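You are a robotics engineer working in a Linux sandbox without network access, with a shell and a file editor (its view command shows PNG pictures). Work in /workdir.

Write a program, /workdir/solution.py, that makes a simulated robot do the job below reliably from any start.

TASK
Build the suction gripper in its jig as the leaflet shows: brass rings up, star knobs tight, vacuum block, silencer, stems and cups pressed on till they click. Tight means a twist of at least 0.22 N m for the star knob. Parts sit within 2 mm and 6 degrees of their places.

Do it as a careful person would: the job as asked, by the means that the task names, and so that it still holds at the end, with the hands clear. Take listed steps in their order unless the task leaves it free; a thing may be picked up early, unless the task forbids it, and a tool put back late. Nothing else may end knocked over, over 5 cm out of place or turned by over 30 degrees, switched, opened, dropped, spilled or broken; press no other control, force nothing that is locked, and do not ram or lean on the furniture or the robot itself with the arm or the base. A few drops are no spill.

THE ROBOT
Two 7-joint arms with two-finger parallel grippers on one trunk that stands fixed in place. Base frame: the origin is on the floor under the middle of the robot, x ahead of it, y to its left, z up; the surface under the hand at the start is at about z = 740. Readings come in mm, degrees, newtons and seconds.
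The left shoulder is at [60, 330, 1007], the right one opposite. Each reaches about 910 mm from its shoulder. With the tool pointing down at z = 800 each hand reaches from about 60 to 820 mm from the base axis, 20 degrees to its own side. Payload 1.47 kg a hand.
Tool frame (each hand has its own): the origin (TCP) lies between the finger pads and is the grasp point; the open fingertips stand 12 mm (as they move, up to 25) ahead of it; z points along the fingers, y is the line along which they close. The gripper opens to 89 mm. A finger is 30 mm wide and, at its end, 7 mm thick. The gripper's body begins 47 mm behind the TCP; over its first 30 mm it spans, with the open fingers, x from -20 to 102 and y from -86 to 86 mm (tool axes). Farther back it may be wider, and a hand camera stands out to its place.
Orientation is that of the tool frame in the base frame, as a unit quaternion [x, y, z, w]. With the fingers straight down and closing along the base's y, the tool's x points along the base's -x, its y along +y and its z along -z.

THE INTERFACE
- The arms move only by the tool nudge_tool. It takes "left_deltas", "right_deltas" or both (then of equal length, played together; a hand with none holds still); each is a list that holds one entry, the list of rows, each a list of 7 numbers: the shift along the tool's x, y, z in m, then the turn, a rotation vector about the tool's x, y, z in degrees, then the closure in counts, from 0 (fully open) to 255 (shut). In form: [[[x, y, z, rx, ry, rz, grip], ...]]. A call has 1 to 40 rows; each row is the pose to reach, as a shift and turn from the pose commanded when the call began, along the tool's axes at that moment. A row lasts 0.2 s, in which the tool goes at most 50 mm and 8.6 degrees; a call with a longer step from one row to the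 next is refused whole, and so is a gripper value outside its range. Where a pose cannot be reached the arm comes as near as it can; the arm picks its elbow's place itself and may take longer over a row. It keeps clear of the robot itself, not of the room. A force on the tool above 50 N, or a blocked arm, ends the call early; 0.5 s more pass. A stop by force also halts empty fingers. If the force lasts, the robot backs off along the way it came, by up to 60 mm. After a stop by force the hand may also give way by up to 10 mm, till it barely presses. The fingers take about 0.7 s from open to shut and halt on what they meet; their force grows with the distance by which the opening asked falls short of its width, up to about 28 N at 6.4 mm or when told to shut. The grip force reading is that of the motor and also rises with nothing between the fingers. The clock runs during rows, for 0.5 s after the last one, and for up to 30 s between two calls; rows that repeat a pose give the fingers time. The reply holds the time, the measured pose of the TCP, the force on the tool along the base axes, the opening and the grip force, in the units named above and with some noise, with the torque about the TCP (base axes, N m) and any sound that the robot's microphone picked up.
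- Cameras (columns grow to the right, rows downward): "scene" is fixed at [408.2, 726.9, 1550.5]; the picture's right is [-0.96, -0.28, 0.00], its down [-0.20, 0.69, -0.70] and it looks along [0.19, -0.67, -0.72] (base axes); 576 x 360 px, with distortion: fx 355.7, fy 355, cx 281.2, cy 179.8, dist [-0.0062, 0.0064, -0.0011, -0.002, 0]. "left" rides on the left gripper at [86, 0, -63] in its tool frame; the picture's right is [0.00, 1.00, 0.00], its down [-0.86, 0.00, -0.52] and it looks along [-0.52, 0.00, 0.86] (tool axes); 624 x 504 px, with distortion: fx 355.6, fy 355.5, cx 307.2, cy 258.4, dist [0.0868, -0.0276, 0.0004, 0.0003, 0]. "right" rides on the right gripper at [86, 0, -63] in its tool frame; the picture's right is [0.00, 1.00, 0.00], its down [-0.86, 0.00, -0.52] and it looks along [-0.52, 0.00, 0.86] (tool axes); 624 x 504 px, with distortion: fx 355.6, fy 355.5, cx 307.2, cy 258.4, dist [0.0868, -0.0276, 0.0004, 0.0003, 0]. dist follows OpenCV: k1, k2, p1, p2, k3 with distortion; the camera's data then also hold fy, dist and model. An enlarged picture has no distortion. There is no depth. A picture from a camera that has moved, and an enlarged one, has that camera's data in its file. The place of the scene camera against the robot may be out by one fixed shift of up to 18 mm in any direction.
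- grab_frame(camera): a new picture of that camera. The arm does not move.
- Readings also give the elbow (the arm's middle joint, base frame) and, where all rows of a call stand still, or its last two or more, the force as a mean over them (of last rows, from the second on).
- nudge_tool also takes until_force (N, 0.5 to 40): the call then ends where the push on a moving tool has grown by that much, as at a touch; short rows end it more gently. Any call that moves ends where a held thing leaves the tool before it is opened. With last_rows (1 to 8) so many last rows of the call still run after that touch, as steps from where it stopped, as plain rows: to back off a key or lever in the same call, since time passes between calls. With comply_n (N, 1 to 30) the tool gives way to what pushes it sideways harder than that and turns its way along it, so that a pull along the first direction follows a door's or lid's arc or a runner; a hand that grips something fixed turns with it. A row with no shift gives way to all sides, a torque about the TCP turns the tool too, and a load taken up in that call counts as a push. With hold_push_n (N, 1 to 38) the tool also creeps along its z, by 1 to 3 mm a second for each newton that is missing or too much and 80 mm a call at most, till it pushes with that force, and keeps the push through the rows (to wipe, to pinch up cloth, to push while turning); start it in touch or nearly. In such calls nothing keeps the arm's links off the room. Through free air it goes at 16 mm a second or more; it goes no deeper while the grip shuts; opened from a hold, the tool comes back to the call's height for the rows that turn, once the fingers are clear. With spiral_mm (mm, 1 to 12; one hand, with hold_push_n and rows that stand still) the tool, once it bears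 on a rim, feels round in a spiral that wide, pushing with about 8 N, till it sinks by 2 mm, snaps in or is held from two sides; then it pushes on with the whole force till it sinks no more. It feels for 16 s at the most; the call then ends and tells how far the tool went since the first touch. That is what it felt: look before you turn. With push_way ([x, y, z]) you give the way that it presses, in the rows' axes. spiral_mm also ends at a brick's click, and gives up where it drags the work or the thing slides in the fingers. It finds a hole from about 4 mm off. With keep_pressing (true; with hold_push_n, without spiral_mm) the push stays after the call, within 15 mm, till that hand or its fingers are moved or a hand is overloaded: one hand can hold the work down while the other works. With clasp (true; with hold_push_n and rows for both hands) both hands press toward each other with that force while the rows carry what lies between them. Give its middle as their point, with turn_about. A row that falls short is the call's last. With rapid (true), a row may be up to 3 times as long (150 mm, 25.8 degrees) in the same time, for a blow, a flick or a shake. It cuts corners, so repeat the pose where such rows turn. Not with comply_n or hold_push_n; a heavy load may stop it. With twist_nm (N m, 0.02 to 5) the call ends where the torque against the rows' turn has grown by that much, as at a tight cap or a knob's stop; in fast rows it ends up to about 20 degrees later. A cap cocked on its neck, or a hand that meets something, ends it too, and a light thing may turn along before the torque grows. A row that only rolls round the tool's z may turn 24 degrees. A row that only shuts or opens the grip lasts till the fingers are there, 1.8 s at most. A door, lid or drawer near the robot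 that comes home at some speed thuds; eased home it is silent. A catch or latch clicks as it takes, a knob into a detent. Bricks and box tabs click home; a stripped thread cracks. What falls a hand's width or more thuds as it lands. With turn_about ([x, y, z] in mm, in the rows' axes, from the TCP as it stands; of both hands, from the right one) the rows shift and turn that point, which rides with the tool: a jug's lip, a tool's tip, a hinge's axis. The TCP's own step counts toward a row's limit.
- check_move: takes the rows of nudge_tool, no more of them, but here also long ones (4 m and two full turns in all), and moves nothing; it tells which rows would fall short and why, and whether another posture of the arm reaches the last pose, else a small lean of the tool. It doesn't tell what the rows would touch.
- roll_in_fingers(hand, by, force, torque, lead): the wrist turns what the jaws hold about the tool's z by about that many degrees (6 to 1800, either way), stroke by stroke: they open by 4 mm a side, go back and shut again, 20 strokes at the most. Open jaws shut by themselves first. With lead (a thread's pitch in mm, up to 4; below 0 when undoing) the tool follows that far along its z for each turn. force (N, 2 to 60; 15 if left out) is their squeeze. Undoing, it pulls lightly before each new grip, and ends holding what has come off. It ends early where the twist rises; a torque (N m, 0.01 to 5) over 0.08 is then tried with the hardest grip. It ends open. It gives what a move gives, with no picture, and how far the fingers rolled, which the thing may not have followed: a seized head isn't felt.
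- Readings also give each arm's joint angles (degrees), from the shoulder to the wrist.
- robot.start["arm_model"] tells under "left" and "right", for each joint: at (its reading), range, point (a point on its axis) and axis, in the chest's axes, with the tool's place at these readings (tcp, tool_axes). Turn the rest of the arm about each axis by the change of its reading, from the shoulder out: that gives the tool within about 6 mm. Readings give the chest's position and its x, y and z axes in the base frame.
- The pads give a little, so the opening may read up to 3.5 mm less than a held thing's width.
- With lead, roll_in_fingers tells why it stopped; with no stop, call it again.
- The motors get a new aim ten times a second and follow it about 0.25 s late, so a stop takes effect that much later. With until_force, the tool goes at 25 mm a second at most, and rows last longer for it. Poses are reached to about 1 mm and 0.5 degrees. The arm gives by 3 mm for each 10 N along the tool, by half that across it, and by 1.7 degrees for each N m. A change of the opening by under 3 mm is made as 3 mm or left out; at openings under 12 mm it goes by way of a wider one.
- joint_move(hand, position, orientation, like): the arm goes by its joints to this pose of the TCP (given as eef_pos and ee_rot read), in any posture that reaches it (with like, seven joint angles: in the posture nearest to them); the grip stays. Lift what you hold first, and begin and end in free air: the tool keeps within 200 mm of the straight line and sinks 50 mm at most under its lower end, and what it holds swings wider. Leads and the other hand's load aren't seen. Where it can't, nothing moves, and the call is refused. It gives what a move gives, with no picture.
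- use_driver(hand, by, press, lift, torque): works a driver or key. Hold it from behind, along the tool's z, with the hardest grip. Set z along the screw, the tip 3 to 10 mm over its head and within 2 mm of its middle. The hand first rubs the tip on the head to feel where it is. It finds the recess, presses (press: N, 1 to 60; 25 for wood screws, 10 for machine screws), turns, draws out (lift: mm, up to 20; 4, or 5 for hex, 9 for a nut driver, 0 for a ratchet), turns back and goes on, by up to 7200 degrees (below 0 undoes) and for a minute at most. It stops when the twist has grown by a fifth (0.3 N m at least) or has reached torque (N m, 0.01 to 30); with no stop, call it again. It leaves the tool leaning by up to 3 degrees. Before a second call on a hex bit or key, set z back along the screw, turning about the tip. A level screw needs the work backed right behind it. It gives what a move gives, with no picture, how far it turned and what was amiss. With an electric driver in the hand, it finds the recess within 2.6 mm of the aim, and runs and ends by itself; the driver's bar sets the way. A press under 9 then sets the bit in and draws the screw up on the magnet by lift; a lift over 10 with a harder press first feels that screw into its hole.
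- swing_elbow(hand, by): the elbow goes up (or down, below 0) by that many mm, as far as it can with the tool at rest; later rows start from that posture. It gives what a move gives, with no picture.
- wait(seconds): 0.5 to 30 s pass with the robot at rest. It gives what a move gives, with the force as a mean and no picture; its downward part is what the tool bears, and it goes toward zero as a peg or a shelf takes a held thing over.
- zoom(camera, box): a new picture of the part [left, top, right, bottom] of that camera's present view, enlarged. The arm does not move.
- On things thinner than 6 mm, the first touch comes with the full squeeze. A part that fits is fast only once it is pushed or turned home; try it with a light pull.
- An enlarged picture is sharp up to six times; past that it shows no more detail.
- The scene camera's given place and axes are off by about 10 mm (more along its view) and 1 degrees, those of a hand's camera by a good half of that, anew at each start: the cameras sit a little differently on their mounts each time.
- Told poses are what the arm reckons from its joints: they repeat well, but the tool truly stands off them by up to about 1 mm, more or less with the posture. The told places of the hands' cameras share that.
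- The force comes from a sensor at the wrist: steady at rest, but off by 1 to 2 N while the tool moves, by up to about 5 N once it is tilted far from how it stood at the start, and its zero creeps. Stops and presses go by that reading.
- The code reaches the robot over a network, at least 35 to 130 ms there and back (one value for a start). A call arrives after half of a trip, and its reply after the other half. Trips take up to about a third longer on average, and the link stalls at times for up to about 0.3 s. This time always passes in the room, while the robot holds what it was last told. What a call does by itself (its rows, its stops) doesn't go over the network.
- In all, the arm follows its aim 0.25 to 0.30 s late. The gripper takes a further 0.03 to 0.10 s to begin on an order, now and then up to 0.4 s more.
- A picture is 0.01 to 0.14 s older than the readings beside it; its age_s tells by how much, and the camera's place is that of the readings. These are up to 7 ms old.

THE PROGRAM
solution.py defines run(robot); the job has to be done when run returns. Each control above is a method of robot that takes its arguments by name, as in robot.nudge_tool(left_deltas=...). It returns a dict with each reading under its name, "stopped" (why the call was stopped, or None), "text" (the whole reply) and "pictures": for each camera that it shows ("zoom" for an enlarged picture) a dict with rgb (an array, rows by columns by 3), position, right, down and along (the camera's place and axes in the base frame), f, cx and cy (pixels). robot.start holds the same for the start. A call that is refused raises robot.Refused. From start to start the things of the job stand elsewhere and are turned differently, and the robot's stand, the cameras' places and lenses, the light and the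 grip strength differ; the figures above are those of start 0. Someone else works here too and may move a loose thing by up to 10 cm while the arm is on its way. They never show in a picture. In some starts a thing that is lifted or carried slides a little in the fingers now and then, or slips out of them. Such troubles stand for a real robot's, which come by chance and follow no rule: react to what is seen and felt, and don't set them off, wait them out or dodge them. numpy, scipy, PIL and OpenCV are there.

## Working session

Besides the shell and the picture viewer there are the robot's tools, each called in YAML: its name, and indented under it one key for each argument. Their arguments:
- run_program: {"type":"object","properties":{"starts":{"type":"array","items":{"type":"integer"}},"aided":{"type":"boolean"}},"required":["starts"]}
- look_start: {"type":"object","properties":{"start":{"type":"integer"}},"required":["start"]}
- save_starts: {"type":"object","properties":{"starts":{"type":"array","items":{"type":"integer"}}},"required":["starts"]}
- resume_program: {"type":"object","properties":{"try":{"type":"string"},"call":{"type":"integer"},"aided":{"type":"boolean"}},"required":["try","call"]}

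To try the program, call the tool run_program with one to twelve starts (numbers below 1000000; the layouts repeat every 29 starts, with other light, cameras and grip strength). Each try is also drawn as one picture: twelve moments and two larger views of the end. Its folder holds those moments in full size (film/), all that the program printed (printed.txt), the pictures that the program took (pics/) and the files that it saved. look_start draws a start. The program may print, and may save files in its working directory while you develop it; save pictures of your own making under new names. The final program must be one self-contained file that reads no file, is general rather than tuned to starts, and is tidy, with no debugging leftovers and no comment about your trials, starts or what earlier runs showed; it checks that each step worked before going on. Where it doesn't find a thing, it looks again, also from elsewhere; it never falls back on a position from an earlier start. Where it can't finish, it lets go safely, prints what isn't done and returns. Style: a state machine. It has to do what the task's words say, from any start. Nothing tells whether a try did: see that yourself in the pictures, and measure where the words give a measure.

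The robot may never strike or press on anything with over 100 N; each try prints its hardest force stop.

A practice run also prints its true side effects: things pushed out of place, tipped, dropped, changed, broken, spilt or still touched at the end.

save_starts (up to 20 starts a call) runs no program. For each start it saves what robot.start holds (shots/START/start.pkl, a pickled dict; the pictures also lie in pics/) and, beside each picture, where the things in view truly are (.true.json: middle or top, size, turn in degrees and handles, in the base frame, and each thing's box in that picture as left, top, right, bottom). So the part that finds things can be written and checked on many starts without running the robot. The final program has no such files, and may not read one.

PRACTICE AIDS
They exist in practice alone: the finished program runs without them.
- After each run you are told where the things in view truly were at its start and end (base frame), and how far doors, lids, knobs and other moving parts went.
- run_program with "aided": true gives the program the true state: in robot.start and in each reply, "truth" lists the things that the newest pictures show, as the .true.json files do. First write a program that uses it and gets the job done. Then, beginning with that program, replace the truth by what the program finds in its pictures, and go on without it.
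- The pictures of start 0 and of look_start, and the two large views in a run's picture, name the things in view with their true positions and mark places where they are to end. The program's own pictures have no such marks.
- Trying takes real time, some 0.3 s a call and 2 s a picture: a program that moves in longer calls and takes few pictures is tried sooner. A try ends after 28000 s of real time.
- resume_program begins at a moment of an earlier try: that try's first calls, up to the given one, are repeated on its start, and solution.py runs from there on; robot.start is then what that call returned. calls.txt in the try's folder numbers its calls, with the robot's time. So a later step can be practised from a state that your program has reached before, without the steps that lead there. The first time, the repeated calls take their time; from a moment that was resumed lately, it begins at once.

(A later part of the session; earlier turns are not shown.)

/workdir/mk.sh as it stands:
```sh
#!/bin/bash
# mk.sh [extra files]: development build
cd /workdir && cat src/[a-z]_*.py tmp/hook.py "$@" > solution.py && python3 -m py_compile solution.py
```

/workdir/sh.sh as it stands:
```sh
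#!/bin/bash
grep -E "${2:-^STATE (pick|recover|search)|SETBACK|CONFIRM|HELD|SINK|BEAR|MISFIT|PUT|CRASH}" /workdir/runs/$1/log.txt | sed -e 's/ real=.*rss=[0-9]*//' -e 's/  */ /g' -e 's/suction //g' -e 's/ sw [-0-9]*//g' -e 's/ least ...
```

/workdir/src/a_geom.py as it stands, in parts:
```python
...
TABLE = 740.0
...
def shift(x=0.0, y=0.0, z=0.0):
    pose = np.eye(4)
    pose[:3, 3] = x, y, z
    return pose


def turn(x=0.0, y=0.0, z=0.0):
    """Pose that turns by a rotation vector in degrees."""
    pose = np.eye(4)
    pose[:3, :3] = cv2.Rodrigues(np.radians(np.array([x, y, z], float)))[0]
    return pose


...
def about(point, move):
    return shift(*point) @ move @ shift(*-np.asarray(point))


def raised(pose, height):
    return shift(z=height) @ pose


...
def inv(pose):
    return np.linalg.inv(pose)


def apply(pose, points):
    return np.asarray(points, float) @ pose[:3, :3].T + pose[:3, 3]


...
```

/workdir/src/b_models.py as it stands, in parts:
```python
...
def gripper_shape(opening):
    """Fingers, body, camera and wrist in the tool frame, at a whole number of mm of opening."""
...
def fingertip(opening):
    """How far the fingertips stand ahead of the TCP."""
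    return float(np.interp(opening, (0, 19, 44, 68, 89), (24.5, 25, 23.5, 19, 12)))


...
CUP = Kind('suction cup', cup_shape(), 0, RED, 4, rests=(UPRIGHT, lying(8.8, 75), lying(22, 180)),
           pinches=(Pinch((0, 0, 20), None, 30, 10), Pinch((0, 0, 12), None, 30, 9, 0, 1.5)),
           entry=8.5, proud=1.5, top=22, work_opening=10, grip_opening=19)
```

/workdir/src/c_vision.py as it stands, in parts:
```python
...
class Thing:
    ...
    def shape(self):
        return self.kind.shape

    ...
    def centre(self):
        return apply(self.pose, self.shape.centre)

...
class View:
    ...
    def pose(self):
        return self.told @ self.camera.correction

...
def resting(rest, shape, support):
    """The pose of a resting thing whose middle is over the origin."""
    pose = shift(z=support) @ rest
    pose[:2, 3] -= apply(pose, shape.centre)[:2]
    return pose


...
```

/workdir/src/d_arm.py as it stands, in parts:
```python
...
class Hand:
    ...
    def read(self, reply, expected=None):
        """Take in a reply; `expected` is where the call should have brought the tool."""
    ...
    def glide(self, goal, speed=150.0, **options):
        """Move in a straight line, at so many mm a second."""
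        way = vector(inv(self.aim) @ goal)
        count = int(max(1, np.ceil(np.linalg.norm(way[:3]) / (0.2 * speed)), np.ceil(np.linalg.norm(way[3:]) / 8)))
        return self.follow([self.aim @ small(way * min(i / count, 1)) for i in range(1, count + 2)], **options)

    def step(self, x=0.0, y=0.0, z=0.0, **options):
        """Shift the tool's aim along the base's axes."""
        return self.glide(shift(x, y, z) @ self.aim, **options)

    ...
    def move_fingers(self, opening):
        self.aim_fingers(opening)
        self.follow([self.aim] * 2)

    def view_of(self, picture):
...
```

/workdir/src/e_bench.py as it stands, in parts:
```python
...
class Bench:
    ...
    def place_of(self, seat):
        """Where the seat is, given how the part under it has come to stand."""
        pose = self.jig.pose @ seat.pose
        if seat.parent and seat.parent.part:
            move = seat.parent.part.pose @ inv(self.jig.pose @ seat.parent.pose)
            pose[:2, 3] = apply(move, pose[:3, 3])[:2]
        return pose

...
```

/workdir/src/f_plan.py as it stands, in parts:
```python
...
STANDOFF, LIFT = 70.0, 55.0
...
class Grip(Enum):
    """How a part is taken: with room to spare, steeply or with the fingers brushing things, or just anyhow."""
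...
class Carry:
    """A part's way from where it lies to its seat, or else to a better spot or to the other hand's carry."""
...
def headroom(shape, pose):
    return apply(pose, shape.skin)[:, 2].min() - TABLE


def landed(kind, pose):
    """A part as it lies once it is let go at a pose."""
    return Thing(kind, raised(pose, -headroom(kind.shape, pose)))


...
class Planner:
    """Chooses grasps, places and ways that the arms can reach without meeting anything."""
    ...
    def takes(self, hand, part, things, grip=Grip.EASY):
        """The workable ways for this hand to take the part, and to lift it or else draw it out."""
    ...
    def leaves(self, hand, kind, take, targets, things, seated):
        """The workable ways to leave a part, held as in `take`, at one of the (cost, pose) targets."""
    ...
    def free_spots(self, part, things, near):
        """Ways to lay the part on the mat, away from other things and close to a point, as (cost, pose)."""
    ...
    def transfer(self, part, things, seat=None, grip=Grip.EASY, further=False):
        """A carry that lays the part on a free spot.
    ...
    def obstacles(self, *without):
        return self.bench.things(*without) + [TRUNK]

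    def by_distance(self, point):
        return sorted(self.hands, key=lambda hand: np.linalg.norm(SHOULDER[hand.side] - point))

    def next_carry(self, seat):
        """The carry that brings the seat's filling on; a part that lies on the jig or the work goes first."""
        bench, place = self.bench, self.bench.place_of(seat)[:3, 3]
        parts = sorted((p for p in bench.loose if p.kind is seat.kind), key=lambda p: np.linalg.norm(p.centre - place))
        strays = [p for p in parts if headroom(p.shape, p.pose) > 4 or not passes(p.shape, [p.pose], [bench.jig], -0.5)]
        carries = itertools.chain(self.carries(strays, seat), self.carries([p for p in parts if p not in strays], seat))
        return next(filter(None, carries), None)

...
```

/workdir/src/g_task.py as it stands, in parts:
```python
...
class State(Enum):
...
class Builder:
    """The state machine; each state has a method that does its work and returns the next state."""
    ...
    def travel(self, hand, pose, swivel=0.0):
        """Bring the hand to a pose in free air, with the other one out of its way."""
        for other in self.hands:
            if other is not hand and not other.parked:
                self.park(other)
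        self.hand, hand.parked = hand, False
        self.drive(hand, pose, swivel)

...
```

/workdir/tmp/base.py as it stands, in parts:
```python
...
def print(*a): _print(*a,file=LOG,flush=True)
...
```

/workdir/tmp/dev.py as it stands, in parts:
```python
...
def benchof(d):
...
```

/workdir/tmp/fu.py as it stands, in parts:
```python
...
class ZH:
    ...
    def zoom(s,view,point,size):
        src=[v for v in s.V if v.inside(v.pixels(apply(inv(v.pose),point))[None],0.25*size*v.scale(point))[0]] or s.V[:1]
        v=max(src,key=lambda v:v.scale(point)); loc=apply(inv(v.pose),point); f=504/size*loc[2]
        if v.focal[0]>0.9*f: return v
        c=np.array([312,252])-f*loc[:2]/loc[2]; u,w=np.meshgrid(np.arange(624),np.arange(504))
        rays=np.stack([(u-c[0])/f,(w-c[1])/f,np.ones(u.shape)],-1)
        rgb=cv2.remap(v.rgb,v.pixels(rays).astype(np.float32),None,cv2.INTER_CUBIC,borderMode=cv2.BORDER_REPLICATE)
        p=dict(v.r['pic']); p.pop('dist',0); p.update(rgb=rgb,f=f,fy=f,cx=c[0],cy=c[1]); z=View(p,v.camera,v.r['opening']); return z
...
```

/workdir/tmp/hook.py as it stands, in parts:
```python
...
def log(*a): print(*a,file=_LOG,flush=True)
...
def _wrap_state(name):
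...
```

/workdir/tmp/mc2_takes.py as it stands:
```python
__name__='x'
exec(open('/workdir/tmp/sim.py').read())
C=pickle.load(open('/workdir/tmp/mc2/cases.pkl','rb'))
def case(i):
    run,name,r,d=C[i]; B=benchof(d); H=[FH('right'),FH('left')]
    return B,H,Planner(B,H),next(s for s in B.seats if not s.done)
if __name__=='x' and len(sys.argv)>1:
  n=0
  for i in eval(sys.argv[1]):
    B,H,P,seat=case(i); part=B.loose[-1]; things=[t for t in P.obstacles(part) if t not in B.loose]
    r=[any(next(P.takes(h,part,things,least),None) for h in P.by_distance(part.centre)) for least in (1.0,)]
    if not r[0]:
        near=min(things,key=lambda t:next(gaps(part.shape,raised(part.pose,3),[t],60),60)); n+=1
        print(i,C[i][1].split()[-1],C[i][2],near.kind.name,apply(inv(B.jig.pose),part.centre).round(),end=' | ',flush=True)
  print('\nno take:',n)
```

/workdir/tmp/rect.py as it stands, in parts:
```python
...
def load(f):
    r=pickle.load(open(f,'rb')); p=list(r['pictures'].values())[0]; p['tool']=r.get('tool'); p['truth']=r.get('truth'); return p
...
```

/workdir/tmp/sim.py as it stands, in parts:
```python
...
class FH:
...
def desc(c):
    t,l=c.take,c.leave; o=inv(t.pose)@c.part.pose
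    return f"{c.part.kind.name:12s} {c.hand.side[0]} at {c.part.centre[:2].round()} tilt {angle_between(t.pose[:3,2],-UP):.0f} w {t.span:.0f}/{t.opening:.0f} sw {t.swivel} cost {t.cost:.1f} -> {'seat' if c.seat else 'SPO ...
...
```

```bash
cd /workdir && cat > tmp/x2.py <<'E'

# ---- experiment: turn a cup mouth-down, then watch how it is turned back
def _tr(self,tag):
    r=self.robot.grab_frame(camera=self.hand.side); v=self.hand.view_of(r['pictures'][self.hand.side])
    p=apply(self.hand.pose,15*Z); self.hand.zoom(v,p,110)
    T=[t for t in _TRUTH[0] if t['name']=='suction cup']; t=min(T,key=lambda t:np.linalg.norm(np.array(t['centre'])-p))
    log('  TRUTH',tag,t['centre'],'tilt',t['tilt'],'in tool',apply(inv(self.hand.pose),np.array(t['centre'])),'op',self.hand.opening,'F',self.hand.force)
def _setdown(self):
    hand, leave = self.hand, self.carry.leave
    self.touch, kind = leave.pose, hand.held.kind
    _tr(self,'lifted')
    self.travel(hand, leave.before, leave.swivel)
    hand.glide(raised(leave.pose, 15), 100); _tr(self,'above')
    mode=_MODE[0]; log('  MODE',mode,'target up %.2f'%leave.target[2,2],'leave',leave.pose[:3,3])
    hand.glide(raised(leave.pose, -9), 15, until_force=3); _tr(self,'touch')
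    if mode==1: hand.step(z=3.5,speed=15); _tr(self,'eased')
    hand.held=None; hand.move_fingers(leave.opening); _tr(self,'open')
    hand.step(z=LIFT, speed=100); _tr(self,'off')
    self.bench.loose.append(landed(kind, leave.target))
    return State.CHOOSE
_MODE=[0]; _K=[0]
def _choose(self):
    P,B=self.planner,self.bench; _K[0]+=1
    if _K[0]==1:
        cups=[p for p in B.loose if p.kind is CUP]; c=min(cups,key=lambda p:np.linalg.norm(p.centre[:2]-(430,0)))
        self.others=[p for p in cups if p is not c]
    if _K[0]>14: return State.FINISH
    c=max((p for p in B.loose if p.kind is CUP),key=lambda p:min(np.linalg.norm(p.centre-o.centre) for o in self.others),default=None)
    if sum(p.kind is CUP for p in B.loose)<4: return State.SEARCH
    up=c.pose[2,2]; want=1 if abs(up)>0.9 else 2
    things=P.obstacles(c); rest=CUP.rests[want]
    T=[(k,p) for k,p in P.free_spots(c,things,np.array([430,0,740])) if abs(p[2,2]-rest[2,2])<0.05]
    if up<-0.9: _MODE[0]=_K[0]%2 if _K[0]>4 else 0
    else: _MODE[0]=1
    for hand in P.by_distance(c.centre):
        for take in P.takes(hand,c,things):
            leave=next(P.leaves(hand,CUP,take,T,things,False),None)
            if leave: self.carry=Carry(hand,c,take,leave); return State.PICK
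    return State.FINISH
Builder.set_down=_setdown; Builder.choose=_choose
_wrap_state('set_down'); _wrap_state('choose')
E
./mk.sh tmp/x2.py; cat tmp/r2.out | wc -l
```

```text
5
```

run_program:
  starts: [5]
  aided: true

```text
start 5: the program ran to its end; ended at 123 s after 70 calls; force stops 0; side effects: none; picture: runs/042_start5/film.png
truly, at the start (base frame, mm): main beam middle [367.0, 403.0, 769.0], turned -80.0 degrees; cross arm middle [695.0, 229.0, 746.0], turned 154.0 degrees; cross arm middle [497.0, 366.0, 746.0], turned 124.0 degrees; cup stem middle [452.0, -372.0, 749.0], turned -125.0 degrees; suction cup middle [537.0, -282.0, 751.0], turned -103.0 degrees; cup stem middle [545.0, -199.0, 749.0], turned -69.0 degrees; suction cup middle [705.0, -173.0, 751.0], turned 48.0 degrees; star knob middle [391.0, 186.0, 751.0], turned -136.0 degrees; cup stem middle [679.0, -46.0, 749.0], turned -73.0 degrees; suction cup middle [712.0, 48.0, 751.0], turned -64.0 degrees; cup stem middle [393.0, -5.0, 749.0], turned -153.0 degrees; suction cup middle [428.0, -91.0, 751.0], turned 28.0 degrees; star knob middle [464.0, 525.0, 751.0], turned -172.0 degrees; vacuum block middle [685.0, -275.0, 752.0], turned -17.0 degrees; silencer middle [516.0, -349.0, 748.0], turned -30.0 degrees
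truly, at the end (base frame, mm): main beam middle [367.0, 403.0, 769.0], turned -80.0 degrees; cross arm middle [695.0, 229.0, 746.0], turned 154.0 degrees; cross arm middle [497.0, 366.0, 746.0], turned 124.0 degrees; cup stem middle [452.0, -372.0, 749.0], turned -125.0 degrees; suction cup middle [537.0, -282.0, 751.0], turned -103.0 degrees; cup stem middle [545.0, -199.0, 749.0], turned -69.0 degrees; suction cup middle [705.0, -173.0, 751.0], turned 48.0 degrees; star knob middle [391.0, 186.0, 751.0], turned -136.0 degrees; cup stem middle [679.0, -46.0, 749.0], turned -73.0 degrees; suction cup middle [712.0, 48.0, 751.0], turned -64.0 degrees; cup stem middle [393.0, -5.0, 749.0], turned -153.0 degrees; suction cup middle [416.0, 91.0, 752.0], turned -121.0 degrees; star knob middle [464.0, 525.0, 751.0], turned -172.0 degrees; vacuum block middle [685.0, -275.0, 752.0], turned -17.0 degrees; silencer middle [516.0, -349.0, 748.0], turned -30.0 degrees
Not done: main beam, cross arm, cross arm, star knob, star knob, vacuum block, silencer, cup stem, cup stem, cup stem, cup stem, suction cup, suction cup, suction cup, suction cup
```

```bash
cd /workdir && W=175 ./sh.sh 042_start5 '^STATE|TRUTH|MODE|CONFIRM|CRASH'; cat tmp/r2.out | tail -n +5
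```

```text
STATE survey t=0.0 call 0 
STATE search t=52.0 call 42 
STATE choose t=52.0 call 42 
STATE pick t=52.0 call 42 cup r at [428. -91. 751.] q 0.67 tilt 20 w 30/42 cost 1.3 -> SPOT [427. 83. 755.] tilt 55 op 42 cost 4.8
 CONFIRM cup q 0.90 moved 0.8 truth d [ 0.4 0.2 -0.3] tilt 0 | cup stem q 0.79 moved 2.3 truth d [1.5 0.2 0.5] tilt 92
STATE set_down t=97.6 call 51 
 TRUTH lifted [428.0, -91.0, 805.0] tilt 0 in tool [ 4.2 0.4 28.9] op 23.5 F [0. 0. 0.3]
 TRUTH above [422.0, 90.0, 773.0] tilt 75 in tool [ 4.3 0.6 29. ] op 23.5 F [-0.4 0. 0.2]
 MODE 1 target up 0.26 leave [409.6 113.4 771.2]
 TRUTH touch [422.0, 90.0, 754.0] tilt 75 in tool [ 4.9 0.9 28.9] op 23.1 F [-0.8 0. 0.5]
 TRUTH eased [422.0, 90.0, 758.0] tilt 75 in tool [ 5.2 1.3 28.7] op 23.5 F [-0.6 -0.2 0.4]
 TRUTH open [416.0, 91.0, 751.0] tilt 74 in tool [-2.7 5.8 29.6] op 41.5 F [-0.6 -0.1 0.6]
 TRUTH off [416.0, 91.0, 752.0] tilt 74 in tool [-47.1 5.7 60.4] op 41.5 F [-0.1 -0.3 0.4]
STATE choose t=110.5 call 69 
STATE finish t=110.5 call 69 
029_start27 15 15 [] [0.83, 0.83] [0.81, 0.81] 32s
029_start28 15 15 [] [0.92, 0.83] [0.92, 0.81] 43s
029_start41 15 15 [] [0.97, 0.68] [0.97, 0.62] 41s
036_start29 15 15 [] [0.87, 0.86] [0.86, 0.81] 42s
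036_start30 15 15 [] [0.97, 0.79] [0.97, 0.77] 46s
036_start31 15 15 [] [0.75, 0.69] [0.72, 0.69] 41s
```

```bash
cd /workdir && python3 - <<'E'
s=open('tmp/x2.py').read()
s=s.replace("    if up<-0.9: _MODE","    if want==2: T=[(k+j,raised(about(apply(p,CUP.shape.centre),turn(y=a))@p,h)) for k,p in T[:12] for j,(a,h) in enumerate(((0,0),(15,5),(-15,5),(30,10),(-30,10)))]\n    if up<-0.9: _MODE")
s=s.replace("P.takes(hand,c,things)","P.takes(hand,c,things,Grip.CRAMPED if want==2 else Grip.EASY)")
s=s.replace("self.bench.loose.append(landed(kind, leave.target))\n    return State.CHOOSE","self.lost_at=apply(leave.target,CUP.shape.centre)\n    return State.SEARCH")
open('tmp/x2.py','w').write(s)
E
./mk.sh tmp/x2.py
```

```text
(no output)
```

run_program:
  starts: [5]
  aided: true

```text
start 5: the program ran to its end; ended at 240 s after 125 calls; force stops 0; side effects: none; picture: runs/043_start5/film.png
truly, at the start (base frame, mm): main beam middle [367.0, 403.0, 769.0], turned -80.0 degrees; cross arm middle [695.0, 229.0, 746.0], turned 154.0 degrees; cross arm middle [497.0, 366.0, 746.0], turned 124.0 degrees; cup stem middle [452.0, -372.0, 749.0], turned -125.0 degrees; suction cup middle [537.0, -282.0, 751.0], turned -103.0 degrees; cup stem middle [545.0, -199.0, 749.0], turned -69.0 degrees; suction cup middle [705.0, -173.0, 751.0], turned 48.0 degrees; star knob middle [391.0, 186.0, 751.0], turned -136.0 degrees; cup stem middle [679.0, -46.0, 749.0], turned -73.0 degrees; suction cup middle [712.0, 48.0, 751.0], turned -64.0 degrees; cup stem middle [393.0, -5.0, 749.0], turned -153.0 degrees; suction cup middle [428.0, -91.0, 751.0], turned 28.0 degrees; star knob middle [464.0, 525.0, 751.0], turned -172.0 degrees; vacuum block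 middle [685.0, -275.0, 752.0], turned -17.0 degrees; silencer middle [516.0, -349.0, 748.0], turned -30.0 degrees
truly, at the end (base frame, mm): main beam middle [367.0, 403.0, 769.0], turned -80.0 degrees; cross arm middle [695.0, 229.0, 746.0], turned 154.0 degrees; cross arm middle [497.0, 366.0, 746.0], turned 124.0 degrees; cup stem middle [452.0, -372.0, 749.0], turned -125.0 degrees; suction cup middle [537.0, -282.0, 751.0], turned -103.0 degrees; cup stem middle [545.0, -199.0, 749.0], turned -69.0 degrees; suction cup middle [705.0, -173.0, 751.0], turned 48.0 degrees; star knob middle [391.0, 186.0, 751.0], turned -136.0 degrees; cup stem middle [679.0, -46.0, 749.0], turned -73.0 degrees; suction cup middle [712.0, 48.0, 751.0], turned -64.0 degrees; cup stem middle [393.0, -5.0, 749.0], turned -153.0 degrees; suction cup middle [418.0, -88.0, 751.0], turned -149.0 degrees; star knob middle [464.0, 525.0, 751.0], turned -172.0 degrees; vacuum block middle [685.0, -275.0, 752.0], turned -17.0 degrees; silencer middle [516.0, -349.0, 748.0], turned -30.0 degrees
Not done: main beam, cross arm, cross arm, star knob, star knob, vacuum block, silencer, cup stem, cup stem, cup stem, cup stem, suction cup, suction cup, suction cup, suction cup
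```

```bash
cd /workdir && W=175 ./sh.sh 043_start5 '^STATE|TRUTH|MODE|CONFIRM|CRASH'
```

```text
STATE survey t=0.0 call 0 
STATE search t=49.1 call 42 
 CONFIRM cup q 0.71 moved 0.7 truth d [ 0.3 -1.3 0. ] tilt 0 | cup stem q 0.74 moved 1.0 truth d [ 0.4 -1.4 0.5] tilt 92
 CONFIRM cup q 0.69 moved 0.5 truth d [ 0.4 -0.8 0. ] tilt 0 | cup q 0.86 moved 2.7 truth d [2. 0.3 0. ] tilt 0 | cup stem q 0.81 moved 3.5 truth d [2.5 0.2 0.5] tilt 92
 CONFIRM cup q 0.69 moved 0.4 truth d [ 0.6 -1.1 0. ] tilt 0 | cup stem q 0.69 moved 0.1 truth d [ 0.3 -1.3 0.5] tilt 92
 CONFIRM star knob q 0.82 moved 1.0 truth d [ 0.2 -1. 0.3] tilt 0 | cup stem q 0.60 moved 1.5 truth d [ 1.1 -0.2 0.5] tilt 92
 CONFIRM cup q 0.76 moved 0.3 truth d [ 0.3 -1.2 0. ] tilt 0 | cup stem q 0.75 moved 0.3 truth d [ 0.6 -1. 0.5] tilt 92
 CONFIRM cross arm q 0.98 moved 0.4 truth d [ 0.2 -1.2 -0. ] tilt 0 | cross arm q 0.86 moved 0.3 truth d [ 0.3 -0.9 0. ] tilt 0
STATE choose t=118.2 call 62 
STATE pick t=118.2 call 62 cup r at [426. -91. 751.] q 0.86 tilt 20 w 30/42 cost 1.3 -> SPOT [432. -99. 755.] tilt 55 op 42 cost 4.7
 CONFIRM cup q 0.91 moved 2.3 truth d [-0.3 -0.1 -0.2] tilt 0 | cup stem q 0.77 moved 0.6 truth d [0.5 0.1 0.5] tilt 92
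STATE set_down t=150.2 call 71 
 TRUTH lifted [428.0, -91.0, 805.0] tilt 0 in tool [ 3.7 0. 29.3] op 23.5 F [0. 0.2 0.3]
 TRUTH above [432.0, -90.0, 773.0] tilt 75 in tool [ 4.4 -0.1 29.1] op 23.5 F [-0.2 -0.1 -0.1]
 MODE 1 target up 0.26 leave [432. -63.3 771.2]
 TRUTH touch [432.0, -90.0, 754.0] tilt 75 in tool [ 4.7 -0.5 28.9] op 23.5 F [-0.5 -0.1 0.5]
 TRUTH eased [431.0, -90.0, 757.0] tilt 75 in tool [ 4.7 0.7 29. ] op 23.5 F [-0.2 0.1 0.4]
 TRUTH open [426.0, -87.0, 751.0] tilt 74 in tool [-1.9 5.7 29.9] op 41.5 F [-0.1 0.3 0.2]
 TRUTH off [426.0, -87.0, 752.0] tilt 74 in tool [-46.8 5.6 61.1] op 41.5 F [-0.2 0. 0.1]
STATE search t=162.9 call 89 
 CONFIRM cup stem q 0.76 moved 0.8 truth d [-0.2 0.2 0.5] tilt 92
STATE choose t=168.9 call 93 
STATE pick t=168.9 call 93 cup r at [427. -87. 752.] q 0.89 tilt 20 w 30/42 cost 1.0 least -1.5 -> SPOT [438. -88. 777.] tilt 55 op 42 cost 8.9
 CONFIRM cup stem q 0.76 moved 0.7 truth d [0.5 0. 0.5] tilt 92 | cup q 1.00 moved 1.1 truth d [-0.1 -0.6 0.3] tilt 74
STATE set_down t=186.2 call 101 
 TRUTH lifted [426.0, -88.0, 806.0] tilt 75 in tool [11. 0.4 16.3] op 22.8 F [ 0.2 -0.2 -0.1]
 TRUTH above [433.0, -89.0, 783.0] tilt 150 in tool [10.8 0.9 16.2] op 22.8 F [-0.4 -0.1 0.1]
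 MODE 1 target up -0.87 leave [413.7 -88. 768.9]
 TRUTH touch [433.0, -88.0, 766.0] tilt 150 in tool [10.7 0.2 16.4] op 22.8 F [-0.8 -0.3 0.6]
 TRUTH eased [433.0, -89.0, 769.0] tilt 150 in tool [10.6 1. 16.5] op 22.8 F [-0.4 -0.2 0.1]
 TRUTH open [418.0, -88.0, 751.0] tilt 180 in tool [-12.8 -0.1 14.3] op 42.2 F [-0.2 -0.2 0.3]
 TRUTH off [418.0, -88.0, 751.0] tilt 180 in tool [-58.5 -0.7 45.7] op 42.2 F [-0.4 -0.5 0.1]
STATE search t=200.1 call 120 
 CONFIRM cup stem q 0.75 moved 0.8 truth d [-0.3 -0. 0.5] tilt 92
STATE choose t=205.9 call 124 
STATE finish t=205.9 call 124 
```

```bash
cd /workdir && grep -E "FOUND" runs/043_start5/log.txt | head -2 | cut -c1-250;  grep -E "FOUND" runs/042_start5/log.txt | head -1 | cut -c1-250; python3 - <<'E'
s=open('tmp/x2.py').read()
s=s.replace("            if leave: self.carry=Carry(hand,c,take,leave); return State.PICK\n    return State.FINISH","""            if leave: self.carry=Carry(hand,c,take,leave); return State.PICK
    T=[(0,shift(432,182)@resting(CUP.rests[2],CUP.shape,TABLE))]; _MODE[0]=1
    for hand in P.by_distance(c.centre):
        for take in P.takes(hand,c,things):
            leave=next(P.leaves(hand,CUP,take,T,things,False),None)
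            if leave: self.carry=Carry(hand,c,take,leave); return State.PICK
    return State.FINISH""")
s=s.replace("    if up<-0.9: _MODE[0]=_K[0]%2 if _K[0]>4 else 0","    if up<-0.9: _F[0]+=1; _MODE[0]=(_F[0]//3)%2")
s=s.replace("_K=[0]","_K=[0]; _F=[0]").replace("_K[0]>14","_K[0]>10")
open('tmp/x2.py','w').write(s)
E
./mk.sh tmp/x2.py
```

```text
  FOUND {'main beam': 1} jig:0.91 knob:0.89 knob:0.87 lock:0.75  cup:0.77  cup:0.75  cup:0.73  cup:0.72  arm:0.94  arm:0.90 stem:0.75 stem:0.75 stem:0.74 stem:0.71 ncer:0.65 rack:4.91 bin:1.31 flet:2.49
  FOUND {} jig:0.91 knob:0.89 knob:0.82 lock:0.75  cup:0.77  cup:0.75  cup:0.76  cup:0.86  arm:0.98  arm:0.86 stem:0.75 stem:0.75 stem:0.60 stem:0.71 ncer:0.65 beam:0.77 rack:4.91 bin:1.31 flet:2.49
  FOUND {} jig:0.91 beam:0.75 knob:0.89 knob:0.87 lock:0.75  cup:0.76  cup:0.75  cup:0.75  cup:0.67  arm:0.92  arm:0.90 stem:0.78 stem:0.73 stem:0.71 stem:0.67 ncer:0.67 rack:4.97 bin:1.35 flet:2.53
```

run_program:
  starts: [5]
  aided: true

```text
start 5: the program ran to its end; ended at 557 s after 359 calls; force stops 0; side effects: none; picture: runs/044_start5/film.png
truly, at the start (base frame, mm): main beam middle [367.0, 403.0, 769.0], turned -80.0 degrees; cross arm middle [695.0, 229.0, 746.0], turned 154.0 degrees; cross arm middle [497.0, 366.0, 746.0], turned 124.0 degrees; cup stem middle [452.0, -372.0, 749.0], turned -125.0 degrees; suction cup middle [537.0, -282.0, 751.0], turned -103.0 degrees; cup stem middle [545.0, -199.0, 749.0], turned -69.0 degrees; suction cup middle [705.0, -173.0, 751.0], turned 48.0 degrees; star knob middle [391.0, 186.0, 751.0], turned -136.0 degrees; cup stem middle [679.0, -46.0, 749.0], turned -73.0 degrees; suction cup middle [712.0, 48.0, 751.0], turned -64.0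 degrees; cup stem middle [393.0, -5.0, 749.0], turned -153.0 degrees; suction cup middle [428.0, -91.0, 751.0], turned 28.0 degrees; star knob middle [464.0, 525.0, 751.0], turned -172.0 degrees; vacuum block middle [685.0, -275.0, 752.0], turned -17.0 degrees; silencer middle [516.0, -349.0, 748.0], turned -30.0 degrees
truly, at the end (base frame, mm): 
Not done: main beam, cross arm, cross arm, star knob, star knob, vacuum block, silencer, cup stem, cup stem, cup stem, cup stem, suction cup, suction cup, suction cup, suction cup
```

```bash
cd /workdir; W=150 ./sh.sh 044_start5 '^STATE (pick|fin)|TRUTH|MODE|CRASH|SETBACK' | tail -n +15; cat tmp/r2.out | tail -n +11
```

```text
 TRUTH open [433.0, -88.0, 770.0] tilt 150 in tool [11. 0.4 15.9] op 42.2 F [-0.5 0.1 0.4]
 TRUTH off [433.0, -88.0, 770.0] tilt 150 in tool [-34.1 0. 47.1] op 42.2 F [-0.5 -0.5 0.3]
STATE pick t=198.6 call 124 cup r at [418. -87. 751.] q 1.00 tilt 0 w 30/42 cost 1.5 -> SPOT [432. 182. 762.] tilt 0 op 42 cost 0.0
 TRUTH lifted [417.0, -88.0, 806.0] tilt 180 in tool [ 1.4 0.2 15. ] op 22.4 F [ 0.1 -0.1 -0.1]
 TRUTH above [431.0, 182.0, 764.0] tilt 180 in tool [ 1.3 -0.1 17.4] op 22.1 F [ 0.1 0.1 -0.1]
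 MODE 1 target up -1.00 leave [432. 182. 766.3]
 TRUTH touch [432.0, 182.0, 751.0] tilt 180 in tool [ 0.4 -0.5 17.9] op 22.1 F [-0.1 0.1 0.4]
 TRUTH eased [431.0, 182.0, 754.0] tilt 180 in tool [ 1.2 -0.2 18.1] op 22.1 F [ 0. 0.2 -0.1]
 TRUTH open [430.0, 182.0, 751.0] tilt 180 in tool [ 2.3 -0.1 21.1] op 41.5 F [ 0.1 0.1 -0.1]
 TRUTH off [430.0, 182.0, 751.0] tilt 180 in tool [ 1.8 -0.5 76.7] op 41.5 F [0.2 0. 0.1]
STATE pick t=259.3 call 154 cup l at [431. 182. 751.] q 1.00 tilt 0 w 30/42 cost 1.5 -> SPOT [432. 182. 762.] tilt 0 op 42 cost 0.0
 TRUTH lifted [430.0, 182.0, 806.0] tilt 180 in tool [ 1. 1.4 15.8] op 22.8 F [ 0.3 0.1 -0.2]
 TRUTH above [433.0, 181.0, 766.0] tilt 180 in tool [ 1.3 0.7 15.3] op 22.8 F [0.4 0.2 0. ]
 MODE 1 target up -1.00 leave [432. 182. 766.3]
 TRUTH touch [433.0, 181.0, 751.0] tilt 180 in tool [ 1.3 0.7 15.5] op 22.8 F [ 0.1 -0.1 0.6]
 TRUTH eased [432.0, 181.0, 754.0] tilt 180 in tool [ 0.6 1. 15.3] op 22.8 F [0.4 0. 0. ]
 TRUTH open [432.0, 181.0, 751.0] tilt 180 in tool [ 0.5 1. 18.3] op 42.5 F [ 0.8 -0.1 0.3]
 TRUTH off [432.0, 181.0, 751.0] tilt 180 in tool [ 0.4 0.9 73.6] op 42.5 F [ 0.4 -0.3 -0.2]
STATE pick t=301.2 call 184 cup l at [432. 182. 751.] q 0.99 tilt 0 w 30/42 cost 1.5 -> SPOT [432. 182. 762.] tilt 0 op 42 cost 0.0
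 TRUTH lifted [433.0, 181.0, 806.0] tilt 180 in tool [ 1.1 1.2 15. ] op 23.1 F [ 0.6 -0.2 0.1]
 TRUTH above [432.0, 181.0, 766.0] tilt 180 in tool [ 0.8 1.2 15. ] op 23.1 F [0.8 0.1 0.1]
 MODE 1 target up -1.00 leave [432. 182. 766.3]
 TRUTH touch [433.0, 181.0, 752.0] tilt 180 in tool [ 1. 0.8 14.3] op 23.1 F [0.4 0.2 0.1]
 TRUTH eased [433.0, 181.0, 755.0] tilt 180 in tool [ 1.3 0.7 14.9] op 23.1 F [ 0.7 -0.1 -0.1]
 TRUTH open [432.0, 181.0, 751.0] tilt 180 in tool [-0.2 1.7 18.6] op 42.5 F [ 0.9 0. -0.2]
 TRUTH off [432.0, 181.0, 751.0] tilt 180 in tool [-0.9 1.6 74.1] op 42.5 F [0.5 0. 0.1]
STATE pick t=342.2 call 213 cup l at [432. 182. 751.] q 0.99 tilt 0 w 30/42 cost 1.5 -> SPOT [432. 182. 762.] tilt 0 op 42 cost 0.0
 TRUTH lifted [432.0, 181.0, 806.0] tilt 180 in tool [ 1. 1. 15.3] op 23.1 F [ 0.7 0. -0.2]
 TRUTH above [432.0, 181.0, 766.0] tilt 180 in tool [ 0.8 0.7 14.7] op 23.1 F [ 0.5 0.1 -0.1]
 MODE 1 target up -1.00 leave [432. 182. 766.3]
 TRUTH touch [433.0, 181.0, 751.0] tilt 180 in tool [ 1.4 1.6 15.3] op 23.1 F [0.3 0.4 0.9]
 TRUTH eased [433.0, 181.0, 755.0] tilt 180 in tool [ 0.9 1.2 14.9] op 23.1 F [0.6 0.3 0. ]
 TRUTH open [433.0, 182.0, 751.0] tilt 180 in tool [ 0.9 0.2 18.9] op 42.2 F [ 0.7 0.1 -0.1]
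 TRUTH off [433.0, 182.0, 751.0] tilt 180 in tool [ 1.3 0.2 74.2] op 42.5 F [ 0.6 0.2 -0.3]
STATE pick t=382.0 call 242 cup l at [433. 183. 751.] q 0.99 tilt 0 w 30/42 cost 1.5 -> SPOT [432. 182. 762.] tilt 0 op 42 cost 0.0
 TRUTH lifted [433.0, 181.0, 806.0] tilt 180 in tool [ 1.4 1.6 15.3] op 22.8 F [ 0.7 -0.4 -0.5]
 TRUTH above [433.0, 181.0, 766.0] tilt 180 in tool [ 0.9 1.3 15.1] op 22.8 F [ 0.6 -0.2 0. ]
 MODE 1 target up -1.00 leave [432. 182. 766.3]
 TRUTH touch [433.0, 181.0, 751.0] tilt 180 in tool [ 1.2 0.9 15.4] op 22.8 F [ 0.5 -0.3 0.2]
 TRUTH eased [433.0, 181.0, 754.0] tilt 180 in tool [ 1.2 1.1 15.6] op 22.8 F [ 0.7 0. -0.2]
 TRUTH open [433.0, 181.0, 751.0] tilt 180 in tool [ 1.2 1.1 18.6] op 42.5 F [ 0.7 0.2 -0.1]
 TRUTH off [433.0, 181.0, 751.0] tilt 180 in tool [ 0.7 1.1 74.1] op 42.5 F [ 0.6 -0.1 -0.1]
STATE pick t=422.7 call 271 cup l at [433. 181. 751.] q 1.00 tilt 0 w 30/42 cost 1.5 -> SPOT [432. 182. 762.] tilt 0 op 42 cost 0.0
 TRUTH lifted [432.0, 181.0, 806.0] tilt 179 in tool [ 0.2 1.3 15.4] op 23.1 F [ 0.7 0.2 -0.4]
 TRUTH above [433.0, 181.0, 766.0] tilt 179 in tool [ 0.7 0.8 14.9] op 23.1 F [ 0.8 -0.1 -0.4]
 MODE 1 target up -1.00 leave [432. 182. 766.3]
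 TRUTH touch [432.0, 181.0, 751.0] tilt 179 in tool [ 0.4 1. 15.5] op 23.1 F [0.6 0.3 0.1]
 TRUTH eased [432.0, 181.0, 755.0] tilt 179 in tool [ 0. 1.2 14.8] op 23.1 F [ 0.6 -0.2 -0.2]
 TRUTH open [432.0, 181.0, 751.0] tilt 180 in tool [ 0. 1.2 18.8] op 42.5 F [0.6 0.1 0. ]
 TRUTH off [432.0, 181.0, 751.0] tilt 180 in tool [ 0.4 0.7 73.7] op 42.5 F [ 0.8 0.2 -0.1]
STATE pick t=465.1 call 300 cup l at [432. 182. 751.] q 0.99 tilt 0 w 30/42 cost 1.5 -> SPOT [432. 182. 762.] tilt 0 op 42 cost 0.0
 TRUTH lifted [433.0, 181.0, 806.0] tilt 180 in tool [ 1.2 1.3 14.9] op 22.8 F [ 0.9 0.1 -0.1]
 TRUTH above [432.0, 181.0, 766.0] tilt 179 in tool [ 0.8 1.3 14.6] op 22.8 F [ 0.7 0. -0.2]
 MODE 1 target up -1.00 leave [432. 182. 766.3]
 TRUTH touch [433.0, 181.0, 751.0] tilt 179 in tool [ 0.7 0.6 15.7] op 22.8 F [0.2 0.3 1.3]
 TRUTH eased [434.0, 181.0, 755.0] tilt 179 in tool [ 1.6 0.5 14.7] op 22.8 F [0.9 0. 0.1]
 TRUTH open [433.0, 180.0, 751.0] tilt 180 in tool [ 0.6 1.8 19. ] op 42.5 F [0.8 0.2 0.2]
 TRUTH off [433.0, 180.0, 751.0] tilt 180 in tool [ 2. 1.7 74. ] op 42.5 F [ 0.6 -0.1 -0.1]
STATE pick t=507.0 call 329 cup l at [433. 181. 751.] q 0.99 tilt 0 w 30/42 cost 1.5 -> SPOT [432. 182. 762.] tilt 0 op 42 cost 0.0
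 TRUTH lifted [433.0, 180.0, 806.0] tilt 180 in tool [ 1. 1.2 15.1] op 23.1 F [ 1. 0.2 -0.1]
 TRUTH above [432.0, 181.0, 766.0] tilt 179 in tool [ 1.5 0.7 15.1] op 23.1 F [ 0.7 -0.1 -0.2]
 MODE 1 target up -1.00 leave [432. 182. 766.3]
 TRUTH touch [433.0, 180.0, 752.0] tilt 179 in tool [ 1.3 1.2 14.5] op 23.1 F [ 0.9 -0.2 0.1]
 TRUTH eased [433.0, 180.0, 755.0] tilt 179 in tool [ 1.5 1.2 14.5] op 23.1 F [ 0.7 -0.2 -0.6]
 TRUTH open [433.0, 180.0, 751.0] tilt 180 in tool [ 1.5 1.2 18.4] op 42.2 F [ 0.9 -0.2 -0.3]
 TRUTH off [433.0, 180.0, 751.0] tilt 180 in tool [ 1.6 2.3 73.9] op 42.2 F [ 0.8 0. -0.3]
STATE finish t=549.3 call 358 
036_start32 15 15 [] [0.98, 0.81] [0.98, 0.78] 41s
036_start33 14 14 [] [0.95, 0.94] [0.95, 0.91] 46s
036_start34 15 15 [] [0.94, 0.86] [0.94, 0.86] 45s
036_start35 15 15 [] [0.88, 0.86] [0.88, 0.86] 43s
038_start36 15 15 [] [0.98, 0.79] [0.98, 0.79] 45s
038_start37 14 14 [] [0.97, 0.95] [0.97, 0.95] 45s
038_start38 15 15 [] [0.91, 0.83] [0.91, 0.82] 41s
038_start39 15 15 [] [0.82, 0.7] [0.83, 0.7] 38s
038_start40 15 15 [] [0.96, 0.82] [0.96, 0.82] 38s
038_start42 15 15 [] [0.7, 0.69] [0.69, 0.68] 39s
038_start43 15 15 [] [0.99, 0.96] [0.99, 0.96] 39s
```

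```bash
cd /workdir && python3 - <<'E'
s=open('tmp/x2.py').read()
s=s.replace("    for hand in P.by_distance(c.centre):\n        for take in P.takes(hand,c,things,Grip","""    if up<-0.9:
        seat=min((s for s in B.seats if s.kind is CUP),key=lambda s:np.linalg.norm(B.place_of(s)[:2,3]-(499,134)))
        self.carry=P.transfer(c,things,seat); _MODE[0]=0
        if self.carry: return State.PICK
    for hand in P.by_distance(c.centre):
        for take in P.takes(hand,c,things,Grip""")
s=s.replace("_K[0]>10","_K[0]>7")
open('tmp/x2.py','w').write(s)
E
./mk.sh tmp/x2.py; cat > tmp/t.py <<'E'
exec(open('/workdir/tmp/dev.py').read()); exec(open('/workdir/tmp/sim.py').read().split('\n',1)[1]) if 0 else None
E
cat tmp/sim.py | head -30; cat tmp/mc2_b.py | head -40
```

```text
# offline: plan the whole job on a stored bench
exec(open('/workdir/tmp/dev.py').read())
K={k.name:k for k in (BEAM,ARM,KNOB,BLOCK,SILENCER,STEM,CUP,JIG,RACK,BIN,LEAFLET)}
class FH:
    def __init__(s,side):
        s.side=side; s.parked=True; s.held=None; s.opening=88
        s.pose=overhead(380,560*np.sign(SHOULDER[side][1])); s.joints=solve_arm(side,s.pose)[0][0]
def loadbench(f):
    d=pickle.load(open(f,'rb')); B=Bench(); mat=None
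    if isinstance(d,dict): mat=d['mat']; d=d['things']
    for n,p,q in d:
        t=Thing(K[n],p,q)
        if t.kind is JIG: B.jig=t
        elif t.kind in PARTS: B.loose.append(t)
        else: B.fixtures.append(t)
    B.mat=B.jig.pose[:2,3]+np.array([[-230,-500],[170,500]]) if mat is None else mat
    return B
def desc(c):
    t,l=c.take,c.leave; o=inv(t.pose)@c.part.pose
    return f"{c.part.kind.name:12s} {c.hand.side[0]} at {c.part.centre[:2].round()} tilt {angle_between(t.pose[:3,2],-UP):.0f} w {t.span:.0f}/{t.opening:.0f} sw {t.swivel} cost {t.cost:.1f} -> {'seat' if c.seat else 'SPOT'} {l.target[:2,3].round()} tilt {angle_between(l.pose[:3,2],-UP):.0f} hd {heading(l.pose[:3,2]+l.pose[:3,0]):.0f} op {l.opening:.0f} sw {l.swivel} cost {l.cost:.1f}"
def simulate(B,verbose=True,routes=True):
    H=[FH('right'),FH('left')]; P=Planner(B,H); n=0; T0=time.time(); notes=[]
    def go(h,pose,sw):
        if not routes: return ''
        for o in H:
            if o is not h and not o.parked:
                o.pose=overhead(380,560*np.sign(SHOULDER[o.side][1])); q=solve_arm(o.side,o.pose)[0][0]
                try: P.route(o,q)
                except Setback: notes.append('noroute-park')
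                o.joints=q; o.parked=True
import sys; a=sys.argv[1:]; sys.argv=sys.argv[:1]
exec(open('/workdir/tmp/mc2_takes.py').read())
for i in eval(a[0]):
    if isinstance(i,str):
        B=benchof(pickle.load(open(i,'rb'))['bench']); P=Planner(B,[FH('right'),FH('left')]); seat=next(s for s in B.seats if not s.done)
    else: B,H,P,seat=case(i)
    t0=time.time(); c=P.next_carry(seat)
    print(str(i)[-20:],seat.kind.name,c and (desc(c),c.take.width,c.take.least),'%.0fs'%(time.time()-t0),flush=True)
```

```bash
cd /workdir && cat > tmp/t.py <<'E'
exec(open('/workdir/tmp/sim.py').read())
B=benchof(pickle.load(open('/workdir/runs/041_start5/s0732_choose.pkl','rb'))['bench']); P=Planner(B,[FH('right'),FH('left')]); seat=next(s for s in B.seats if not s.done)
t0=time.time(); c=P.next_carry(seat); print(desc(c),time.time()-t0)
o=inv(c.take.pose)@c.part.pose; print('cup origin in tool',o[:3,3],'axis',o[:3,2],'rim centre',apply(o,(0,0,22)),'tip',fingertip(23))
print('leave',c.leave.pose[:3,3],c.leave.pose[:3,2],c.leave.target[:3,2],'headroom cup',headroom(CUP.shape,c.leave.target),'fingers',headroom(gripper_shape(23),c.leave.pose))
E
python3 tmp/t.py
```

```text
suction cup  l at [432. 182.] tilt 45 w 30/42 sw 0 cost 5.1 -> SPOT [423.  57.] tilt 60 hd 30 op 42 sw 0 cost 7.8 35.78820061683655
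cup origin in tool [-2.49  0.   13.25] axis [0.71 0.   0.71] rim centre [13.07  0.   28.81] tip 24.76
leave [413.93  51.56 769.58] [ 0.75  0.43 -0.5 ] [0.84 0.48 0.26] headroom cup 11.841547807757479 fingers 4.208887421671307
```

run_program:
  starts: [5]
  aided: true

```text
start 5: the program ran to its end; ended at 423 s after 241 calls; force stops 0; side effects: none; picture: runs/045_start5/film.png
truly, at the start (base frame, mm): main beam middle [367.0, 403.0, 769.0], turned -80.0 degrees; cross arm middle [695.0, 229.0, 746.0], turned 154.0 degrees; cross arm middle [497.0, 366.0, 746.0], turned 124.0 degrees; cup stem middle [452.0, -372.0, 749.0], turned -125.0 degrees; suction cup middle [537.0, -282.0, 751.0], turned -103.0 degrees; cup stem middle [545.0, -199.0, 749.0], turned -69.0 degrees; suction cup middle [705.0, -173.0, 751.0], turned 48.0 degrees; star knob middle [391.0, 186.0, 751.0], turned -136.0 degrees; cup stem middle [679.0, -46.0, 749.0], turned -73.0 degrees; suction cup middle [712.0, 48.0, 751.0], turned -64.0 degrees; cup stem middle [393.0, -5.0, 749.0], turned -153.0 degrees; suction cup middle [428.0, -91.0, 751.0], turned 28.0 degrees; star knob middle [464.0, 525.0, 751.0], turned -172.0 degrees; vacuum block middle [685.0, -275.0, 752.0], turned -17.0 degrees; silencer middle [516.0, -349.0, 748.0], turned -30.0 degrees
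truly, at the end (base frame, mm): main beam middle [367.0, 403.0, 769.0], turned -80.0 degrees; cross arm middle [695.0, 229.0, 746.0], turned 154.0 degrees; cross arm middle [497.0, 366.0, 746.0], turned 124.0 degrees; cup stem middle [452.0, -372.0, 749.0], turned -125.0 degrees; suction cup middle [537.0, -282.0, 751.0], turned -103.0 degrees; cup stem middle [545.0, -199.0, 749.0], turned -69.0 degrees; suction cup middle [705.0, -173.0, 751.0], turned 48.0 degrees; star knob middle [391.0, 186.0, 751.0], turned -136.0 degrees; cup stem middle [679.0, -46.0, 749.0], turned -73.0 degrees; suction cup middle [712.0, 48.0, 751.0], turned -64.0 degrees; cup stem middle [393.0, -5.0, 749.0], turned -153.0 degrees; suction cup middle [434.0, 181.0, 751.0], turned 62.0 degrees; star knob middle [464.0, 525.0, 751.0], turned -172.0 degrees; vacuum block middle [685.0, -275.0, 752.0], turned -17.0 degrees; silencer middle [516.0, -349.0, 748.0], turned -30.0 degrees
Not done: main beam, cross arm, cross arm, star knob, star knob, vacuum block, silencer, cup stem, cup stem, cup stem, cup stem, suction cup, suction cup, suction cup, suction cup
```

```bash
cd /workdir && W=150 ./sh.sh 045_start5 '^STATE (pick|fin)|TRUTH (lifted|above|touch|open|off)|CRASH|SETBACK' | tail -n +13
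```

```text
STATE pick t=145.3 call 104 cup r at [408. -87. 751.] q 1.00 tilt 45 w 30/42 cost 5.1 -> SPOT [422. 81. 761.] tilt 60 op 42 cost 7.8
 TRUTH lifted [409.0, -88.0, 807.0] tilt 180 in tool [ 6.1 0.9 19.5] op 22.4 F [ 0.2 -0.3 -0.3]
 TRUTH above [421.0, 91.0, 781.0] tilt 75 in tool [ 6.6 -0.4 18.9] op 22.4 F [ 0. -0.2 0.3]
 TRUTH touch [422.0, 91.0, 761.0] tilt 75 in tool [ 5.9 0. 19.3] op 22.4 F [ 0.1 -0.4 0.5]
 TRUTH open [425.0, 124.0, 751.0] tilt 180 in tool [13.7 3.2 53. ] op 41.5 F [-0.1 -0.5 0.3]
 TRUTH off [425.0, 124.0, 751.0] tilt 180 in tool [-33.4 2.6 80.8] op 41.5 F [-0.3 -0.4 0. ]
STATE pick t=197.9 call 134 cup l at [426. 124. 751.] q 1.00 tilt 0 w 30/42 cost 1.5 -> SPOT [432. 182. 762.] tilt 0 op 42 cost 0.0
 TRUTH lifted [426.0, 124.0, 806.0] tilt 179 in tool [ 1.4 -0.5 15.2] op 22.8 F [ 0.5 -0.2 -0.1]
SETBACK Dropped('a part slipped out of the fingers')
STATE pick t=253.9 call 152 cup l at [424. 134. 751.] q 0.99 tilt 0 w 30/42 cost 1.5 -> SPOT [432. 182. 762.] tilt 0 op 42 cost 0.0
 TRUTH lifted [424.0, 133.0, 806.0] tilt 179 in tool [ 1. -0. 15.] op 22.8 F [0.4 0. 0.2]
 TRUTH above [433.0, 181.0, 766.0] tilt 179 in tool [ 0.7 1.2 15.3] op 22.8 F [0.5 0. 0.3]
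 TRUTH touch [432.0, 181.0, 751.0] tilt 179 in tool [-0.1 1.4 15.4] op 22.8 F [ 0.1 -0.2 1. ]
 TRUTH open [433.0, 181.0, 751.0] tilt 180 in tool [ 0.5 1.4 18.6] op 42.2 F [ 0.4 0.2 -0.1]
 TRUTH off [433.0, 181.0, 751.0] tilt 180 in tool [ 1.1 1.2 73.7] op 42.2 F [ 0.6 -0.2 -0.2]
STATE pick t=310.5 call 182 cup l at [433. 182. 751.] q 1.00 tilt 0 w 30/42 cost 1.5 -> SPOT [432. 182. 762.] tilt 0 op 42 cost 0.0
 TRUTH lifted [432.0, 182.0, 806.0] tilt 180 in tool [ 0.3 0.8 15.1] op 23.1 F [ 0.8 -0.2 -0.4]
 TRUTH above [431.0, 181.0, 766.0] tilt 180 in tool [-0. 0.9 15.1] op 23.1 F [ 0.5 0. -0.1]
 TRUTH touch [432.0, 182.0, 752.0] tilt 180 in tool [ 0.5 0.5 14.4] op 23.1 F [0.5 0.1 0. ]
 TRUTH open [432.0, 181.0, 751.0] tilt 180 in tool [ 0.7 1.3 19. ] op 42.5 F [ 0.7 0.1 -0.2]
 TRUTH off [432.0, 181.0, 751.0] tilt 180 in tool [ 0.4 0.9 74.1] op 42.5 F [ 0.6 -0.1 -0.3]
STATE pick t=363.8 call 211 cup l at [432. 182. 751.] q 0.99 tilt 0 w 30/42 cost 1.5 -> SPOT [432. 182. 762.] tilt 0 op 42 cost 0.0
 TRUTH lifted [433.0, 182.0, 807.0] tilt 180 in tool [ 1.7 0.8 14.5] op 23.1 F [ 0.7 0.1 -0.4]
 TRUTH above [433.0, 181.0, 766.0] tilt 180 in tool [ 1.5 0.6 14.7] op 22.8 F [ 0.7 -0.1 -0.1]
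 TRUTH touch [433.0, 181.0, 752.0] tilt 180 in tool [ 1.6 0.3 14.2] op 22.8 F [0.2 0.2 0.7]
 TRUTH open [434.0, 181.0, 751.0] tilt 180 in tool [ 1.9 0.2 18.9] op 42.5 F [ 0.5 0. -0.3]
 TRUTH off [434.0, 181.0, 751.0] tilt 180 in tool [ 2.3 0.3 73.9] op 42.5 F [ 0.7 -0.2 -0.2]
STATE finish t=416.1 call 240 
```

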